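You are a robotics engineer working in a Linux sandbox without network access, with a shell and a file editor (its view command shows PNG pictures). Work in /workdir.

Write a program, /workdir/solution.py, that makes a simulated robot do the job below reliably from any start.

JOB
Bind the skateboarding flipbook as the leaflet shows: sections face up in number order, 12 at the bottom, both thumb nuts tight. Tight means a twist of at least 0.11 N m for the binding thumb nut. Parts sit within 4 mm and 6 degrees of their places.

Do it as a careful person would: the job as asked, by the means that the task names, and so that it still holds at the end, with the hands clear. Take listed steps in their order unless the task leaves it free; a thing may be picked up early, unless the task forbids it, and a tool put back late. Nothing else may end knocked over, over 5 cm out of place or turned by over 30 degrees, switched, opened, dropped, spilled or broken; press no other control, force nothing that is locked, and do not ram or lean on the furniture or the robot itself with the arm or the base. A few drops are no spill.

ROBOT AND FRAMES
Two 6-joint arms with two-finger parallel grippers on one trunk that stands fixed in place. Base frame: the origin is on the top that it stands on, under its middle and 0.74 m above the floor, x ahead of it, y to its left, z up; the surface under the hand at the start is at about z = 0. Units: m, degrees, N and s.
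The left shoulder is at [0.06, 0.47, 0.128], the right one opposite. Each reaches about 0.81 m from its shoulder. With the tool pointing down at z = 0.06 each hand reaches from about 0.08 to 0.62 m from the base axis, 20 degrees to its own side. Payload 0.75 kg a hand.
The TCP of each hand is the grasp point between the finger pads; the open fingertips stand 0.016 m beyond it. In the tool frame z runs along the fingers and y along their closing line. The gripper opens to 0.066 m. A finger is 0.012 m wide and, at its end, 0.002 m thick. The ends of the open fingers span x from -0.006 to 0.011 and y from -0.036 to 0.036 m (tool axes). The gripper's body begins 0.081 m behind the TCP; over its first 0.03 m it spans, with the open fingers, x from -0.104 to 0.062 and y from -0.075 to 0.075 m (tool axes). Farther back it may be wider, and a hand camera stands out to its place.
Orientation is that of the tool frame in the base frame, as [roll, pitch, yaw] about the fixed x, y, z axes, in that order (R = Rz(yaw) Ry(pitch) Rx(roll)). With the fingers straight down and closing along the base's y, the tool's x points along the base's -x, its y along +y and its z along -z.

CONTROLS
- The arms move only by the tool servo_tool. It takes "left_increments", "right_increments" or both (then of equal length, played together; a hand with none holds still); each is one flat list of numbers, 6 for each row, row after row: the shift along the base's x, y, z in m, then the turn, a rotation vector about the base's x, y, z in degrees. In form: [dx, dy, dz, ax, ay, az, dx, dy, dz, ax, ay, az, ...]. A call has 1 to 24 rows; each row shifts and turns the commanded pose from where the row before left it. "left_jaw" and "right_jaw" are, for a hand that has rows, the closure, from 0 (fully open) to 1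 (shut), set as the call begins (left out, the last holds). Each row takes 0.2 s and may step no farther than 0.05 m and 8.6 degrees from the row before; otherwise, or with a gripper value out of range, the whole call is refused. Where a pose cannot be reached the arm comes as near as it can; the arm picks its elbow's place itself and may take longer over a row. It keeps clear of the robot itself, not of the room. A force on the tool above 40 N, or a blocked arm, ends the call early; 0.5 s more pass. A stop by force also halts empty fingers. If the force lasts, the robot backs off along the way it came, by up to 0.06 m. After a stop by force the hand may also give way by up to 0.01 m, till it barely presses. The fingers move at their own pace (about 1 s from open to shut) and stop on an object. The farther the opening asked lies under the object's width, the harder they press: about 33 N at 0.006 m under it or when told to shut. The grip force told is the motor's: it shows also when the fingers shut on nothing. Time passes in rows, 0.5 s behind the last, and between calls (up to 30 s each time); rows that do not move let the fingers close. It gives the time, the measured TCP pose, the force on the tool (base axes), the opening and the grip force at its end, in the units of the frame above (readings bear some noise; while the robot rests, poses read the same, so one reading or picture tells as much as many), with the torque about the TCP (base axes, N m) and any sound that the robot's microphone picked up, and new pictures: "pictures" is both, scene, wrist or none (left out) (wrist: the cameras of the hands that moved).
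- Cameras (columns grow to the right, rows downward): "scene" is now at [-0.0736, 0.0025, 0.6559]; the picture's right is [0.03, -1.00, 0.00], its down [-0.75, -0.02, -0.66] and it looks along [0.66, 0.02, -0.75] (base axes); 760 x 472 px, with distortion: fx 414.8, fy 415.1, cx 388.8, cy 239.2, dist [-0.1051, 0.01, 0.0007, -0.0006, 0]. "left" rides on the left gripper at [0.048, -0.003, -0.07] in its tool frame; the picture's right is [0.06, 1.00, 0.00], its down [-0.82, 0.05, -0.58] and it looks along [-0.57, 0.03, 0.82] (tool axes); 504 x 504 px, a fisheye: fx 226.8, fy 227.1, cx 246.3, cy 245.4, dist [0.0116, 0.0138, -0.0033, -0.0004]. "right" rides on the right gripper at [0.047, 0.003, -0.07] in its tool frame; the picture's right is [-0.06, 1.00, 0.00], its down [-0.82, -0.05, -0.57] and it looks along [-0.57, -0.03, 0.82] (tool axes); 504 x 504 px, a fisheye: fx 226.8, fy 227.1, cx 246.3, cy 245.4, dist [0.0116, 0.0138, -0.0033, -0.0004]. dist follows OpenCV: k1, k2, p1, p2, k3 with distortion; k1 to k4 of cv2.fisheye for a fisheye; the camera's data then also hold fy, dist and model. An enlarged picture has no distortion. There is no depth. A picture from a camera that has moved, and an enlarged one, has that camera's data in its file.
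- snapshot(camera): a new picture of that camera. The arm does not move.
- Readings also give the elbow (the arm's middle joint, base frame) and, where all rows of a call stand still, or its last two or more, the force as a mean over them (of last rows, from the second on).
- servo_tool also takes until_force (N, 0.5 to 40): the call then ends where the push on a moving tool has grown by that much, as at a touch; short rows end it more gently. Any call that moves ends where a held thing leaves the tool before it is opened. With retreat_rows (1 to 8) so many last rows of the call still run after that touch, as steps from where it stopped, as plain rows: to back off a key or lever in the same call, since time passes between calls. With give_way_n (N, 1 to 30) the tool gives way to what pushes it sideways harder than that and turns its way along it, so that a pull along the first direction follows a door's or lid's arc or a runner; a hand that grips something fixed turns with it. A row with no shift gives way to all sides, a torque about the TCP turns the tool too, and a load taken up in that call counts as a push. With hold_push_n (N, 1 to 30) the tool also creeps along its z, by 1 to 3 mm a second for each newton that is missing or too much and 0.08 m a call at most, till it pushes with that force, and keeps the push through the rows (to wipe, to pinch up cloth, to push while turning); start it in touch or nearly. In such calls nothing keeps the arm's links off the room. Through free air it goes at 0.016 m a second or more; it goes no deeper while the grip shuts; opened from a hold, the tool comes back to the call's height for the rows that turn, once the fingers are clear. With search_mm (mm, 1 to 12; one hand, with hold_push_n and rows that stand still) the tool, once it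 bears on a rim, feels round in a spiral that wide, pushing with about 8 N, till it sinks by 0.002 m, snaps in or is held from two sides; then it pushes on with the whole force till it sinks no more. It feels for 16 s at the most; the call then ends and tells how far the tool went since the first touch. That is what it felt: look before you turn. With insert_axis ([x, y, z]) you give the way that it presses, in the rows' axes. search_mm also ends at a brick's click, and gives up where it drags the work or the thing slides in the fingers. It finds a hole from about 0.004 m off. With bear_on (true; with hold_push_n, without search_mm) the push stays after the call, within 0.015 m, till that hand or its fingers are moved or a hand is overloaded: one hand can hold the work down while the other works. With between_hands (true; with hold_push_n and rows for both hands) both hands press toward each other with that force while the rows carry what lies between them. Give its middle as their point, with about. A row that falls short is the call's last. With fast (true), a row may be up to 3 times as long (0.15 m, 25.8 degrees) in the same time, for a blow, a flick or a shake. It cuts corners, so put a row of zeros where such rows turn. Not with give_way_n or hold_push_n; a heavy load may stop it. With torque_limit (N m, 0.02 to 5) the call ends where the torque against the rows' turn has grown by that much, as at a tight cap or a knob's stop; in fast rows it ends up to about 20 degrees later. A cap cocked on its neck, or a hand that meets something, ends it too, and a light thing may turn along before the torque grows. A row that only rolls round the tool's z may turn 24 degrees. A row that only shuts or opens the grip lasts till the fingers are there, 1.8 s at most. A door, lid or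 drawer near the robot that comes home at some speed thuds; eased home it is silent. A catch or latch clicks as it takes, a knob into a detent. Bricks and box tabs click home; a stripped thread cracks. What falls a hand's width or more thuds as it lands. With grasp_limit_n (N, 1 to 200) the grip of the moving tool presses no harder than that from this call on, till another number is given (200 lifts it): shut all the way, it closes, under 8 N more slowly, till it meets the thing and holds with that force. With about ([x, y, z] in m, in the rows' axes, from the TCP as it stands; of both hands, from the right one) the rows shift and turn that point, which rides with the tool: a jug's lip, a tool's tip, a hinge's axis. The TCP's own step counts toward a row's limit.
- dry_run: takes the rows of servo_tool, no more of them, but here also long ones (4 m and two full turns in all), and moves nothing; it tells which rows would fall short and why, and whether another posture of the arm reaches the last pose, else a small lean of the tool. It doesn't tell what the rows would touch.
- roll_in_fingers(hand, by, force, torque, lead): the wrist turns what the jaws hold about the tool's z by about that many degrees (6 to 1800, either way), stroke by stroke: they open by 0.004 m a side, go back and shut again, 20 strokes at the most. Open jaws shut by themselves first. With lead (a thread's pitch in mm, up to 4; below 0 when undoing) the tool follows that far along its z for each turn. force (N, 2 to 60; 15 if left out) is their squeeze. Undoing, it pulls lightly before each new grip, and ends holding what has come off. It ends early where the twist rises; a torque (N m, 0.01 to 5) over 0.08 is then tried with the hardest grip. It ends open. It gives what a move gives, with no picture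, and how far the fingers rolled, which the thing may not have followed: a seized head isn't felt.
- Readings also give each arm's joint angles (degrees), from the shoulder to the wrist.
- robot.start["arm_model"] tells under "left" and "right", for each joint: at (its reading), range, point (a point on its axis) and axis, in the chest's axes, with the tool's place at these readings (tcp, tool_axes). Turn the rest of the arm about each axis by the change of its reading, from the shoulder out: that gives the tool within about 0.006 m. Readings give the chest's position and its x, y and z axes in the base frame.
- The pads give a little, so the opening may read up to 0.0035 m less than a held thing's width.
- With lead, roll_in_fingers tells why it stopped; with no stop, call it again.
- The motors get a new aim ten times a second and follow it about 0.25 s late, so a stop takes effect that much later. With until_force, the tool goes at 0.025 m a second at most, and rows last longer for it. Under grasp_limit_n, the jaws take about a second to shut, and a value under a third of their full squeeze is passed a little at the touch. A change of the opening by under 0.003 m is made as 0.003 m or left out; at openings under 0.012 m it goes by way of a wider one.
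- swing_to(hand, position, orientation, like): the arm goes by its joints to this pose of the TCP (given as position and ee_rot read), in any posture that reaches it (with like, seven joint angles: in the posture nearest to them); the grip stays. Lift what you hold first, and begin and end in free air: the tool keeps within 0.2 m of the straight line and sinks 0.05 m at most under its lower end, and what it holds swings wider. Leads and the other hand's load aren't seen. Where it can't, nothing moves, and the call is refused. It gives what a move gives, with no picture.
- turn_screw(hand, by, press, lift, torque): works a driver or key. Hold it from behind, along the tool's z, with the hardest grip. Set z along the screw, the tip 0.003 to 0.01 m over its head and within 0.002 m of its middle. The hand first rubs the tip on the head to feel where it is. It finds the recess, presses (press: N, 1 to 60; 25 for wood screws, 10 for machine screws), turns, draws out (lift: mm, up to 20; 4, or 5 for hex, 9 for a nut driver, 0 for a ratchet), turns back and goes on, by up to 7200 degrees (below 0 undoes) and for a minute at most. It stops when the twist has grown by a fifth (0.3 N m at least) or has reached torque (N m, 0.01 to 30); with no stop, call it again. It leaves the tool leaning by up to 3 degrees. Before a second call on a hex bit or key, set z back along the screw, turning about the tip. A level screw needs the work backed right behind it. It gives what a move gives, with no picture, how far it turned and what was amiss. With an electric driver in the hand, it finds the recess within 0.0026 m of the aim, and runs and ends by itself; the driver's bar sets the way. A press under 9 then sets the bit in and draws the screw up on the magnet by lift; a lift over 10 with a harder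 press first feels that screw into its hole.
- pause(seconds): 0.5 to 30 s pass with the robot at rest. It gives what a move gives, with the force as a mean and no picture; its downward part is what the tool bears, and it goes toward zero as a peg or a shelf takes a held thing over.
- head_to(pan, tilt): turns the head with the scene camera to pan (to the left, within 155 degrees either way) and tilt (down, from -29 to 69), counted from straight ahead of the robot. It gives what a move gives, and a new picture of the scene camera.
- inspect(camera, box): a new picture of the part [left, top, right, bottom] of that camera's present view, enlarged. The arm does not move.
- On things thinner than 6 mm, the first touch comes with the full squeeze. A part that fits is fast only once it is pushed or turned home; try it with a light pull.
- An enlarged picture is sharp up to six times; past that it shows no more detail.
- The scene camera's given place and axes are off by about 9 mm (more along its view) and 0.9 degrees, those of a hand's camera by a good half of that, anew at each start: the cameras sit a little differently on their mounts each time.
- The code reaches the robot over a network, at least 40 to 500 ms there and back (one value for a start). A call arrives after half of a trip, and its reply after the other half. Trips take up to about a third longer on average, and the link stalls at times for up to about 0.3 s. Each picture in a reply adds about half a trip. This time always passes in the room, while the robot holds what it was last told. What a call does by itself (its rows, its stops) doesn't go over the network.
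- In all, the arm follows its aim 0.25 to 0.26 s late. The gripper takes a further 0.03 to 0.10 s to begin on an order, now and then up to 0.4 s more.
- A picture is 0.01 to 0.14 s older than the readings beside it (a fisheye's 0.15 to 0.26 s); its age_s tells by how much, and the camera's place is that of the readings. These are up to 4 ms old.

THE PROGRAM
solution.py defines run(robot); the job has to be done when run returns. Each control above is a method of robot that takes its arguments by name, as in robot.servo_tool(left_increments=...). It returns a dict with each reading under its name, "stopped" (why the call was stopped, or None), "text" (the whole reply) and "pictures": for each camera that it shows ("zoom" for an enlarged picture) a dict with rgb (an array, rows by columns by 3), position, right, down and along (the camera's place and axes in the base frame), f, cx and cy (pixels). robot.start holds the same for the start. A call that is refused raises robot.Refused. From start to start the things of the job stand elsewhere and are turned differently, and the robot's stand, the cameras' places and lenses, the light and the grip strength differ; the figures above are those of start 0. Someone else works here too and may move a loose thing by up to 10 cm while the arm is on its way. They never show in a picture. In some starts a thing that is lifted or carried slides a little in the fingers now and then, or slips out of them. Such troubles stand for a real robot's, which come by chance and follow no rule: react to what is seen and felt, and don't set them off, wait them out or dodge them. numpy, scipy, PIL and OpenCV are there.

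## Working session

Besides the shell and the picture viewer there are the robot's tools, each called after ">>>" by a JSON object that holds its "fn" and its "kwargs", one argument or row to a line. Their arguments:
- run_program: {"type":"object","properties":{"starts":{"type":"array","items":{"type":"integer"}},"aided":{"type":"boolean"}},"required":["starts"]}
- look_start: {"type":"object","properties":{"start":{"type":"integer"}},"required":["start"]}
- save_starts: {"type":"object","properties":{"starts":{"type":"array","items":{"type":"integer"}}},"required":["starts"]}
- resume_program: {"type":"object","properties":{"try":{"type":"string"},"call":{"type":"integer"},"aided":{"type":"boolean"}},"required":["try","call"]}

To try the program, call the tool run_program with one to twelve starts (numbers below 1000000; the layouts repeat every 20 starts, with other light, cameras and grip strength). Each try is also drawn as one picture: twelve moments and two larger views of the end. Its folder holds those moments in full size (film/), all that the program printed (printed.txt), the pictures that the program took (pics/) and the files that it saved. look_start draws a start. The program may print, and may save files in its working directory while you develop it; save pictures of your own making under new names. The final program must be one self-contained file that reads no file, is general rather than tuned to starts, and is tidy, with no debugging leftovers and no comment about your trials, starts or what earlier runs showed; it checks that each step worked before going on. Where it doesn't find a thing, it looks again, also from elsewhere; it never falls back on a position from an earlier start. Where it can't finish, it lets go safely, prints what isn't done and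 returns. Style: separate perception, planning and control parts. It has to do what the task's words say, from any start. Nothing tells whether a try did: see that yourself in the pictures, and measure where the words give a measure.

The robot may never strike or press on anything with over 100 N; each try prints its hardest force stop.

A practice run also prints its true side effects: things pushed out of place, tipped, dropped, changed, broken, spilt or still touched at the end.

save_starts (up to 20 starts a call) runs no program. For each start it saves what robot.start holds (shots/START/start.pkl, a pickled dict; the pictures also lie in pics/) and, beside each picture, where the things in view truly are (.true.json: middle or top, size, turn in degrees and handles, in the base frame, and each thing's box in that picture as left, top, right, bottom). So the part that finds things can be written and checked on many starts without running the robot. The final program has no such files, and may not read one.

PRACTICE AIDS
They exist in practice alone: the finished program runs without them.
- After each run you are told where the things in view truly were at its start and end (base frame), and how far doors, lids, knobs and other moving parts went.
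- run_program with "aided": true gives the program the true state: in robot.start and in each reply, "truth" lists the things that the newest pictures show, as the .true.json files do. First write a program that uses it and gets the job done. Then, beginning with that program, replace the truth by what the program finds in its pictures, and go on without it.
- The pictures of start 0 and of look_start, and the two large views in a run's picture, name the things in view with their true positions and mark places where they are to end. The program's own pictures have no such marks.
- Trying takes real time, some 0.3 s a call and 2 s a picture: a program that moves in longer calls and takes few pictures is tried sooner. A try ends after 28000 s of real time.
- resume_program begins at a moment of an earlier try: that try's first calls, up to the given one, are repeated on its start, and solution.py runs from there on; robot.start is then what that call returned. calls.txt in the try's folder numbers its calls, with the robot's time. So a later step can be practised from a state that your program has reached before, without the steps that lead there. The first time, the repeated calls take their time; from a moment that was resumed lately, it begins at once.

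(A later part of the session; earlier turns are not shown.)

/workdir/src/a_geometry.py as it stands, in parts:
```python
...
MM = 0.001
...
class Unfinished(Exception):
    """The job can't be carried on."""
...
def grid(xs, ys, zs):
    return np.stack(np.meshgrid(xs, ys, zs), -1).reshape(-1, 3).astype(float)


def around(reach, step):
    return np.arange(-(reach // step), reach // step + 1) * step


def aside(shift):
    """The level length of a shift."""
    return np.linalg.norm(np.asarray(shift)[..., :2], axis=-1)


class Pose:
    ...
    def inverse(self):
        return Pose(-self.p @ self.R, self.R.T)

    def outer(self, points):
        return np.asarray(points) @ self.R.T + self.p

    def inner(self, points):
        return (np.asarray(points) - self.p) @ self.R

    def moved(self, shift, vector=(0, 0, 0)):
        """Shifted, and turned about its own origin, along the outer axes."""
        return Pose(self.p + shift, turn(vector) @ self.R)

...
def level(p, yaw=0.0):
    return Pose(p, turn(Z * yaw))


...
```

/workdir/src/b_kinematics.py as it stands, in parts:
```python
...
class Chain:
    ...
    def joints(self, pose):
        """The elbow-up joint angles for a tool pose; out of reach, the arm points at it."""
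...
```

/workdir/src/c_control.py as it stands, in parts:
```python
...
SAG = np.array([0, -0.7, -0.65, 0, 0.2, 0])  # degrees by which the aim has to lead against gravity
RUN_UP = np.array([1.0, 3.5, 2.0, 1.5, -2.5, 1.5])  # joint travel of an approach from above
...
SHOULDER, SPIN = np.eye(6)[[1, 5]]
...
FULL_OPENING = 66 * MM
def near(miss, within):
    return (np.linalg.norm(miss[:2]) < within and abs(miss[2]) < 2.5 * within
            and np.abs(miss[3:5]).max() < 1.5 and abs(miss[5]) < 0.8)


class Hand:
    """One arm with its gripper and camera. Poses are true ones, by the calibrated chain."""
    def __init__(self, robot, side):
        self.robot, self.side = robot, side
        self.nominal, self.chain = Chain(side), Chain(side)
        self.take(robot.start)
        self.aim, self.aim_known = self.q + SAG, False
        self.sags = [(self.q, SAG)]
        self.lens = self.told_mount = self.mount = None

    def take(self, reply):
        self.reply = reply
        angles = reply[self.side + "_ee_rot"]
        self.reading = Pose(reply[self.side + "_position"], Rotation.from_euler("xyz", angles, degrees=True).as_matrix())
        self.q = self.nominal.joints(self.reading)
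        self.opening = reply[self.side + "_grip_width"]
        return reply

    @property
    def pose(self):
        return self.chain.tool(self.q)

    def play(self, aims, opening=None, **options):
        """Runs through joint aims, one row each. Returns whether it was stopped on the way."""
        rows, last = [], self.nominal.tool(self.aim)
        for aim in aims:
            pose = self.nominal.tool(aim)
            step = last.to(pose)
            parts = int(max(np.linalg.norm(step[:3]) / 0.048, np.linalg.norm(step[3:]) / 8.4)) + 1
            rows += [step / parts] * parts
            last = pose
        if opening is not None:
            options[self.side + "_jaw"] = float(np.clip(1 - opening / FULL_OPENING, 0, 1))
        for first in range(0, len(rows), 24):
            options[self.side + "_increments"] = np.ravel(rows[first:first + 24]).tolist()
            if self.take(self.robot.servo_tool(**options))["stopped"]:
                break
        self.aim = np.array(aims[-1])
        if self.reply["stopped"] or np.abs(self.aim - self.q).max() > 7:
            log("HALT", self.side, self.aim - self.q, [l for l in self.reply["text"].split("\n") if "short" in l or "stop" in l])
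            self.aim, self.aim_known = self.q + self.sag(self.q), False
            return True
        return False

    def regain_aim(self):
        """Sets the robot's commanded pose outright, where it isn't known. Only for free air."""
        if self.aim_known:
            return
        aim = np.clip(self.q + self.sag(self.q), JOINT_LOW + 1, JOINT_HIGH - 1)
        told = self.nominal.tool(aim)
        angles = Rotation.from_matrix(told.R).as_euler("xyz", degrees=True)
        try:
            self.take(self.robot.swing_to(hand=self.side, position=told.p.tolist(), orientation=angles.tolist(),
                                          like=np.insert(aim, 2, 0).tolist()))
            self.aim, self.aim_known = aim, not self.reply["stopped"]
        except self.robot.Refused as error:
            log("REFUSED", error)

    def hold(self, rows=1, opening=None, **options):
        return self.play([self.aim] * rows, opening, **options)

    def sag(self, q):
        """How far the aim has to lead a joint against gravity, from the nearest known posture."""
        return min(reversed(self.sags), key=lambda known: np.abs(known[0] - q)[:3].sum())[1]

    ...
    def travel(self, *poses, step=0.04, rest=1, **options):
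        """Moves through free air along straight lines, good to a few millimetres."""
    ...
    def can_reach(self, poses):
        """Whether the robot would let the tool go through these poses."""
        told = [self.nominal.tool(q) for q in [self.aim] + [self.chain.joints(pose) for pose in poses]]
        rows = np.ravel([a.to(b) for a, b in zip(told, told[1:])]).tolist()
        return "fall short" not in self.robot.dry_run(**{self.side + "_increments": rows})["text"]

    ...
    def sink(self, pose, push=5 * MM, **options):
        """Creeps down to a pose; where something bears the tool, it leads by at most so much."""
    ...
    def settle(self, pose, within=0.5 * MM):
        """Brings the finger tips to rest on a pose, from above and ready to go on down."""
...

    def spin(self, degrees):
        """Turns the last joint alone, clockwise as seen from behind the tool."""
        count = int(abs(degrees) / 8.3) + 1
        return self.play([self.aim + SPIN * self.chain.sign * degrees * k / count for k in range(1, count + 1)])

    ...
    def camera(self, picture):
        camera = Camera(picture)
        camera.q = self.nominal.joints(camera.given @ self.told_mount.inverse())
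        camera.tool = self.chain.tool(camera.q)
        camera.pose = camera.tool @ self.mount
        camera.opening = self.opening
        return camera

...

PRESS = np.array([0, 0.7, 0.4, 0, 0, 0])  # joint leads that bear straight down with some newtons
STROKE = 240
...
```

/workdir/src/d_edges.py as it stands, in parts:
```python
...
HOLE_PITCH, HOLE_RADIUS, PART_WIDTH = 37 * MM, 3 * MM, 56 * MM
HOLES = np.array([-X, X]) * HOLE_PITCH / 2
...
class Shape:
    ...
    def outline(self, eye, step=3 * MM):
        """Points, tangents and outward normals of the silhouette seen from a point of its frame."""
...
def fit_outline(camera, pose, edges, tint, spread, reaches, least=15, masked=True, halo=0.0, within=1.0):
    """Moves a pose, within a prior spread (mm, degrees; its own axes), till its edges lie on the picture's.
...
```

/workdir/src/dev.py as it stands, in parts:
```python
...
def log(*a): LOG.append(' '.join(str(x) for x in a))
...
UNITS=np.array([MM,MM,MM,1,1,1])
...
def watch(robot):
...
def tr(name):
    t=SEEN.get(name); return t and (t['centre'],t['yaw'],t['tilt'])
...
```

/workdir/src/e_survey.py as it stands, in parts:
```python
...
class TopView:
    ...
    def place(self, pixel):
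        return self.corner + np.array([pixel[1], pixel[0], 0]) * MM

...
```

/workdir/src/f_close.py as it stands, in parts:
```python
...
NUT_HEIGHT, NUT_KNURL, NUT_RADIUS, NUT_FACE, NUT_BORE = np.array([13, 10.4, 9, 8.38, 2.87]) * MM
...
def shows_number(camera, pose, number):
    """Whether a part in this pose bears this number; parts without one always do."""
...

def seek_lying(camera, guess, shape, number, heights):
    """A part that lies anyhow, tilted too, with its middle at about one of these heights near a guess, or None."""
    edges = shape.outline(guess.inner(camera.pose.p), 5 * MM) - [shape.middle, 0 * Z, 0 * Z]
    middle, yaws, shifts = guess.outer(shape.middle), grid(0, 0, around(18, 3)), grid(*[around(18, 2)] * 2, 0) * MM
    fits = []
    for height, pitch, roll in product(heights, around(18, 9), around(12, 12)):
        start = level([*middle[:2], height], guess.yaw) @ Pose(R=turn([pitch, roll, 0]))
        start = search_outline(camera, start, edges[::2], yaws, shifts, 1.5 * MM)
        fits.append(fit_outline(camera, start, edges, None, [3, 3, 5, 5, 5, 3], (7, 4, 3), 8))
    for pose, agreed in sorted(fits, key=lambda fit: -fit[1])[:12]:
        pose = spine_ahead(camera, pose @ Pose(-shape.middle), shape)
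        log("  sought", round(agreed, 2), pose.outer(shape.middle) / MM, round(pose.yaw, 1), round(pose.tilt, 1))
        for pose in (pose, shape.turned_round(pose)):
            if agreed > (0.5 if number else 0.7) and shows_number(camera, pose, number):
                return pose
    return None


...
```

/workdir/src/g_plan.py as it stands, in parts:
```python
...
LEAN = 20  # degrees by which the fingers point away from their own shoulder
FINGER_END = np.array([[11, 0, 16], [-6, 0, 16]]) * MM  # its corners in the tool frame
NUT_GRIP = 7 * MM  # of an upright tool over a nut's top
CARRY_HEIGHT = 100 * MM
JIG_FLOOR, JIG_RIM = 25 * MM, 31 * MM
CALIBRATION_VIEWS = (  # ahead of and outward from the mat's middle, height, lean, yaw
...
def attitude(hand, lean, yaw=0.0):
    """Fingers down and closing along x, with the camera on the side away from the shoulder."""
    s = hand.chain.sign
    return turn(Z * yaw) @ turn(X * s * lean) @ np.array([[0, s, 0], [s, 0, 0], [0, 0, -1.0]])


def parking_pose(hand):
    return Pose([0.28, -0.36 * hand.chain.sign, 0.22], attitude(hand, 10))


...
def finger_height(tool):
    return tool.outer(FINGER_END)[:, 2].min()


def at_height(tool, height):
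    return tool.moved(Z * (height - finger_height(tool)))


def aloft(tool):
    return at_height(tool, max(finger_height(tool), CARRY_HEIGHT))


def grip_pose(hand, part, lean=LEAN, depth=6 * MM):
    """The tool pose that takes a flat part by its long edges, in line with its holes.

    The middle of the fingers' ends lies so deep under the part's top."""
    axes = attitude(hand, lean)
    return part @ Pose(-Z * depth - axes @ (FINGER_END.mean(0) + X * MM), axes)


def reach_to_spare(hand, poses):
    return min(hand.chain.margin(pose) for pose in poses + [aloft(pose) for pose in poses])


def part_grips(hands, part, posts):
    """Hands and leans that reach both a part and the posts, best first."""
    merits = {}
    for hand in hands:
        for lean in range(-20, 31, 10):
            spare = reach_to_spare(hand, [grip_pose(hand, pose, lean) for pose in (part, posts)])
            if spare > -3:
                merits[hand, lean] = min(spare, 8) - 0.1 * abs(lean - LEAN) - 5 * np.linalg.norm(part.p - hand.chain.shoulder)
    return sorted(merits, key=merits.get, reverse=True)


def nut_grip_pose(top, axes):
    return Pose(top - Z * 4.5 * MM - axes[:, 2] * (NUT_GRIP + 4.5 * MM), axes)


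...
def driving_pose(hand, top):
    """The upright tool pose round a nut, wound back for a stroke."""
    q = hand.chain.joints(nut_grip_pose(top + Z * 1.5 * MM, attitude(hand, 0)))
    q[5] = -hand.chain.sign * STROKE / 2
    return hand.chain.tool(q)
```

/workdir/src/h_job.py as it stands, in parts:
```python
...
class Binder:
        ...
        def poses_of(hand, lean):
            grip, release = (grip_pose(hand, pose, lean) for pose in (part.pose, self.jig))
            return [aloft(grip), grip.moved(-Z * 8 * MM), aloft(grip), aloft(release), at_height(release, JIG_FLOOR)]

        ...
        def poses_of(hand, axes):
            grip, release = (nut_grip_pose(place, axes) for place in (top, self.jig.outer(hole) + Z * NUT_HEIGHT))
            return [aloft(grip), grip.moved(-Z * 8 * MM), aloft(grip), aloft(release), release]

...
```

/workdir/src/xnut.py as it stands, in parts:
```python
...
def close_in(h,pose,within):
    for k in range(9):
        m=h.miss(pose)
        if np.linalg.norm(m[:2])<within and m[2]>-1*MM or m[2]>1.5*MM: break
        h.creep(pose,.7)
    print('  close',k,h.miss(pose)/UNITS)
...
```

```bash
cd /workdir; python - <<'E'
def sub(p,*pairs):
    s=open(p).read()
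    for a,b in pairs:
        assert s.count(a)==1,(p,a,s.count(a))
        s=s.replace(a,b)
    open(p,'w').write(s)
sub('src/f_close.py',
('''def seek_lying(''','''def lies_in_place(camera, place, shape, number):
    """Whether this part lies on top of the stack, at its place."""
    pose, agreed = fit_outline(camera, place, shape.outline(place.inner(camera.pose.p)), None,
                               [1.5, 1.5, 0.5, 0.2, 0.2, 1], (6, 4, 3, 3), 8, halo=0.5, within=1.2)
    log("  in place", round(agreed, 2), aside(pose.outer(HOLES) - place.outer(HOLES)) / MM)
    return agreed > 0.7 and aside(pose.outer(HOLES) - place.outer(HOLES)).max() < 4 * MM and shows_number(camera, pose, number)


def seek_lying('''))
s=open('src/c_control.py').read()
s=s[:s.index('PRESS = np.array')]
open('src/c_control.py','w').write(s)
sub('src/c_control.py',
('''        self.lens = self.told_mount = self.mount = None
''','''        self.lens = self.told_mount = self.mount = None
        self.held = self.held_width = None  # the pose in the tool frame of what it carries
'''),
('''    def play(self, aims, opening=None, **options):
        """Runs through joint aims, one row each. Returns whether it was stopped on the way."""
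''','''    @property
    def load(self):
        return self.pose @ self.held

    def play(self, aims, opening=None, **options):
        """Runs through joint aims, one row each. Returns whether it was stopped on the way."""
'''),
('''            options[self.side + "_jaw"] = float(np.clip(1 - opening / FULL_OPENING, 0, 1))
''','''            options[self.side + "_jaw"] = float(np.clip(1 - opening / FULL_OPENING, 0, 1))
            self.held_width = None
        plant(self, aims)  # dev
'''),
('''        self.aim = np.array(aims[-1])
        if self.reply["stopped"] or np.abs(self.aim - self.q).max() > 7:
            log("HALT", self.side, self.aim - self.q, [l for l in self.reply["text"].split("\\n") if "short" in l or "stop" in l])
            self.aim, self.aim_known = self.q + self.sag(self.q), False
            return True
        return False
''','''        self.aim = np.array(aims[-1])
        plant(self, None)  # dev
        halted = bool(self.reply["stopped"]) or np.abs(self.aim - self.q).max() > 7
        if halted:
            log("HALT", self.side, self.aim - self.q)
            self.aim, self.aim_known = self.q + self.sag(self.q), False
        if self.held_width and self.opening < self.held_width - 4 * MM:
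            self.held_width = None
            raise Slipped
        return halted
'''),
('''        """Whether the robot would let the tool go through these poses."""
        told = [self.nominal.tool(q) for q in [self.aim] + [self.chain.joints(pose) for pose in poses]]
''','''        """Whether the robot would let the tool go through these poses, with its run-up and its lead."""
        aims = [self.chain.joints(pose) + SAG + share * RUN_UP for pose in poses for share in (-1, 0.6)]
        told = [self.nominal.tool(q) for q in [self.aim] + aims]
'''),
('''        except self.robot.Refused as error:
            log("REFUSED", error)
''','''        except self.robot.Refused:
            log("REFUSED")
            self.aim_known = False
'''),
('''    return (np.linalg.norm(miss[:2]) < within and abs(miss[2]) < 2.5 * within
            and np.abs(miss[3:5]).max() < 1.5 and abs(miss[5]) < 0.8)
''','''    return aside(miss) < within and abs(miss[2]) < 2.5 * within and np.abs(miss[3:5]).max() < 1.5 and abs(miss[5]) < 0.8
'''),
('''    def spin(self, degrees):''','''    def close_in(self, over, goal, within, push=5 * MM):
        """Settles over a goal and, if that is well aimed, sinks to it. Returns how far it stays above."""
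        for _ in range(2):
            if self.settle(over, within) or aside(self.miss(over)) < 2.5 * within:
                return self.sink(goal, push)
        return np.inf

    def spin(self, degrees):'''))
open('src/g2_arms.py','w').write('''# ---------------------------------------------------------------- control: taking, laying down, screwing

PRESS = np.array([0, 0.55, 0.3, 0, 0, 0])  # joint leads that bear straight down with some newtons
EASE = -0.8 * SHOULDER  # takes back the lead with which the hand has come down
NUT_OPENING = 28 * MM
NUT_WIDTH = 2 * NUT_RADIUS - 1.5 * MM  # as the opening reads
SEATED_TWIST, AIMED_TWIST, PROVING_TWIST = 0.06, 0.145, 0.125  # N m beyond the twist of free running


class Arms:
    """Both hands, of which one at a time works over the mat."""

    def __init__(self, robot):
        self.hands = [Hand(robot, "left"), Hand(robot, "right")]
        self.busy = set(self.hands)
        self.origins = {}  # the tool pose in which each hand last took something

    @staticmethod
    def rise(hand):
        """Goes up to carrying height, slowly at first."""
        if finger_height(hand.pose) < CARRY_HEIGHT - 20 * MM:
            hand.travel(hand.pose.moved(Z * 15 * MM), step=6 * MM, rest=0)
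        if finger_height(hand.pose) < CARRY_HEIGHT - 5 * MM:
            hand.travel(aloft(hand.pose), rest=0)
        hand.regain_aim()

    def park(self, but=None):
        for hand in self.hands:
            if hand in self.busy and hand is not but:
                self.rise(hand)
                hand.travel(parking_pose(hand))
        self.busy = {but}

    def hover(self, hand, pose, **options):
        """Takes a hand across at carrying height and down to a pose."""
        self.park(but=hand)
        self.rise(hand)
        hand.travel(aloft(pose), pose, rest=2, **options)

    def choose(self, choices, poses_of, skip=0):
        """The best choice (a hand first) whose poses the robot lets that hand go through, but for so many."""
        possible = []
        for choice in choices:
            if len(possible) <= skip and choice[0].can_reach(poses_of(*choice)):
                possible.append(choice)
        if not possible:
            raise Unfinished("a thing lies out of reach")
        log("chose", possible[-1][0].side, len(possible), choices.index(possible[-1]) if np.ndim(possible[-1][1]) == 0 else "")
        return possible[skip % len(possible)]

    def take(self, hand, thing, grip, width, force):
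        """Sinks round a thing from just above it, grips and lifts it. Returns whether that worked."""
        gap = hand.sink(grip) if aside(hand.miss(grip)) < 2.5 * MM else np.inf
        log("down", hand.miss(grip) / UNITS)
        if gap > 2.5 * MM:
            return False
        hand.hold(6, opening=0, grasp_limit_n=force)
        if abs(hand.opening - width) > 3 * MM:
            log("MISGRIP", hand.opening)
            return False
        hand.held, hand.held_width, self.origins[hand] = hand.pose.inverse() @ thing, hand.opening, hand.pose
        fault("lift", hand)  # dev
        return not hand.travel(aloft(grip), rest=2)

    def let_go(self, hand, opening, tool=None):
        """Lays down what a hand may hold, in this tool pose or where it was taken; opens and rises."""
        try:
            if hand.held_width:
                tool = tool or self.origins[hand]
                self.hover(hand, tool.moved(Z * 30 * MM))
                hand.settle(tool.moved(Z * 10 * MM), 1.2 * MM)
                hand.sink(tool, 0)
        except Slipped:
            log("SLIPPED while laying down")
        hand.hold(4, opening=opening)
        self.rise(hand)


class NutDriver:
    """Turns a nut down its post, stroke by stroke, with an upright hand that bears on it."""

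    def __init__(self, hand):
        self.hand, self.free_twists, self.drift = hand, [], np.zeros(3)
        self.seated, self.stops = False, 0  # stops: strokes in a row that ended on a tight nut

    def surround(self, grip):
        """Sinks round the nut. Returns whether the fingers are well placed."""
        hand = self.hand
        aimed = grip.moved(self.drift)
        gap = hand.close_in(aimed.moved(Z * 11 * MM), aimed, 0.7 * MM, 0)
        hand.play([hand.aim + EASE] * 2)
        miss = hand.miss(grip)[:3]
        if gap < np.inf:
            self.drift[:2] += 0.3 * miss[:2].clip(-MM, MM)
        log("around", watch.n, miss / MM, [n for n in watch.nuts if n[0][2] > .05][:2], tr("spine bar"))
        return aside(miss) < 1.6 * MM and abs(miss[2]) < 2 * MM

    def turn(self, lowest):
        """Turns the gripped nut for one stroke, or till it is tight. Returns whether it is."""
        hand, turned, twists, zs = self.hand, 0, [], []
        aimed, tight = PROVING_TWIST if self.stops else AIMED_TWIST, False
        while turned < STROKE and not tight:
            step = 5 if self.seated else 24
            turned += step
            if hand.spin(step) or finger_height(hand.pose) < lowest:
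                log("  TOO LOW or halted")
                break
            zs.append((finger_height(hand.pose) - lowest) / MM)  # dev
            twist = hand.twist - (np.median(self.free_twists) if len(self.free_twists) > 4 else 0.04)
            if self.seated:
                twists.append(twist)
                slipping = len(twists) > 14 and np.mean(twists[-6:]) > PROVING_TWIST
                tight = slipping or (len(twists) > 2 and np.mean(twists[-3:]) > aimed)
                self.seated = len(twists) < 6 or np.mean(twists[-3:]) > 0.6 * SEATED_TWIST
            else:
                self.free_twists.append(hand.twist)
                self.seated, twists = twist > SEATED_TWIST, []
        log("  turned", turned, tight, np.round(twists, 2), np.round(self.free_twists[-10:], 2), "z", np.round(zs[:1] + zs[-1:], 1), hand.reply[hand.side + "_contact_force"])
        return tight

    def stroke(self, top):
        """Grips the nut with this top, turns it, lets go and comes up."""
        hand = self.hand
        grip = driving_pose(hand, top)
        if self.surround(grip):
            hand.hold(2, opening=0, grasp_limit_n=200)
            if abs(hand.opening - NUT_WIDTH) < 2.5 * MM and not hand.play([hand.aim - EASE + PRESS] * 2):
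                self.stops = self.stops + 1 if self.turn(top[2] - NUT_HEIGHT + 1.5 * MM) else 0
            if hand.aim_known:
                hand.play([hand.aim - PRESS] * 2)
            hand.hold(2, opening=NUT_OPENING)
        hand.travel(at_height(hand.pose, top[2] + 12 * MM), step=7 * MM)
        hand.regain_aim()
        hand.travel(at_height(grip, top[2] + 12 * MM), step=0.046)


''')
sub('src/g_plan.py',
('''FINGER_END = np.array([[11, 0, 16], [-6, 0, 16]]) * MM  # its corners in the tool frame
NUT_GRIP = 7 * MM  # of an upright tool over a nut's top
''','''FINGER_END = np.array([[11, 0, 16], [-6, 0, 16]]) * MM  # its corners in the tool frame
NUT_GRIP = 7 * MM  # of an upright tool over a nut's top
STROKE = 240  # degrees that a nut is turned in one grip
'''),
('''def part_grips(hands, part, posts):
    """Hands and leans that reach both a part and the posts, best first."""
    merits = {}
    for hand in hands:
        for lean in range(-20, 31, 10):
            spare = reach_to_spare(hand, [grip_pose(hand, pose, lean) for pose in (part, posts)])
            if spare > -3:
                merits[hand, lean] = min(spare, 8) - 0.1 * abs(lean - LEAN) - 5 * np.linalg.norm(part.p - hand.chain.shoulder)
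    return sorted(merits, key=merits.get, reverse=True)
''','''def part_grips(hands, part, goal, best_lean=LEAN):
    """Hands and leans that reach both a part and its goal, best first."""
    merits = {}
    for hand, lean in product(hands, range(-20, 31, 10)):
        spare = reach_to_spare(hand, [grip_pose(hand, pose, lean) for pose in (part, goal)])
        if spare > -3:
            merits[hand, lean] = min(spare, 8) - 0.1 * abs(lean - best_lean) - 5 * np.linalg.norm(part.p - hand.chain.shoulder)
    return sorted(merits, key=merits.get, reverse=True)


def stray_stations(pose, shape, obstacles):
    """Where along its length to take a stray part: with room for the fingers and near its middle first."""
    def merit(along):
        fingers = pose.outer(shape.middle + Y * along + grid([-35, -30, 30, 35], [-8, 0, 8], 0) * MM)
        return min(aside(fingers[:, None] - obstacles).min(), 6 * MM) - 0.08 * abs(along)

    return [shape.middle + Y * along for along in sorted(around(shape.length / 2 - 8 * MM, 21 * MM), key=merit, reverse=True)]


def stray_grip_pose(hand, pose, shape, station, lean):
    """The level grip round a part that may be tilted, down to the underside of its lower edge."""
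    floor = pose.outer(station + np.array([X, -X]) * PART_WIDTH / 2)[:, 2].min() - shape.thickness
    return at_height(grip_pose(hand, level(pose.outer(station), pose.yaw), lean), floor - 0.7 * MM)
'''),
('''    for hand in hands:
        for lean in (0, 10, 20, 30):
            for yaw in range(-165, 181, 15):
                axes = attitude(hand, lean, yaw)
                spare = reach_to_spare(hand, [nut_grip_pose(top, axes) for top in (nut, post + Z * (NUT_HEIGHT + 10 * MM))])
                fingers = nut + np.outer([-30, -18, 18, 30], axes[:, 1]) * MM
                room = np.linalg.norm((fingers[:, None] - obstacles)[..., :2], axis=-1).min() / MM
                if spare > -3:
                    choices.append((min(spare, 15) + 2 * min(room, 20) - 0.4 * lean - 0.02 * abs(yaw), hand, axes))
''','''    for hand, lean, yaw in product(hands, (0, 10, 20, 30), range(-165, 181, 15)):
        axes = attitude(hand, lean, yaw)
        spare = reach_to_spare(hand, [nut_grip_pose(top, axes) for top in (nut, post + Z * (NUT_HEIGHT + 10 * MM))])
        fingers = nut + np.outer([-30, -18, 18, 30], axes[:, 1]) * MM
        room = aside(fingers[:, None] - obstacles).min() / MM
        if spare > -3:
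            choices.append((min(spare, 15) + 2 * min(room, 20) - 0.4 * lean - 0.02 * abs(yaw), hand, axes))
'''),
('top + Z * 1.5 * MM','top + Z * 2 * MM'))
E
grep -h CANNOT runs/026_start{42,43,46,49,51,57,59}/log.txt | wc -l; grep -h "== nut" runs/026_*/log.txt | cut -c1-50
```

```text
26
== nut right [-0.87 -0.5   0.  ] 514 667.4
== nut left [-0.97 -0.26  0.  ] 808 1087.0
== nut right [-1.  0.  0.] 459 600.7
== nut right [0. 1. 0.] 749 1010.0
== nut right [-0.97  0.26  0.  ] 479 664.9
== nut right [0.97 0.26 0.  ] 782 1118.8
== nut left [-0.5  -0.87  0.  ] 478 846.2
== nut right [-0.71  0.71  0.  ] 756 1354.2
== nut right [-0.87 -0.5   0.  ] 536 877.2
== nut right [0.97 0.26 0.  ] 825 1384.3
== nut right [-1.  0.  0.] 503 761.3
== nut right [0.97 0.26 0.  ] 787 1226.5
== nut left [-0.24 -0.91  0.34] 576 726.8
== nut left [-0.71  0.71  0.  ] 851 1103.2
== nut right [-0.5   0.87  0.  ] 526 666.5
== nut right [-0.87  0.5   0.  ] 831 1070.2
```

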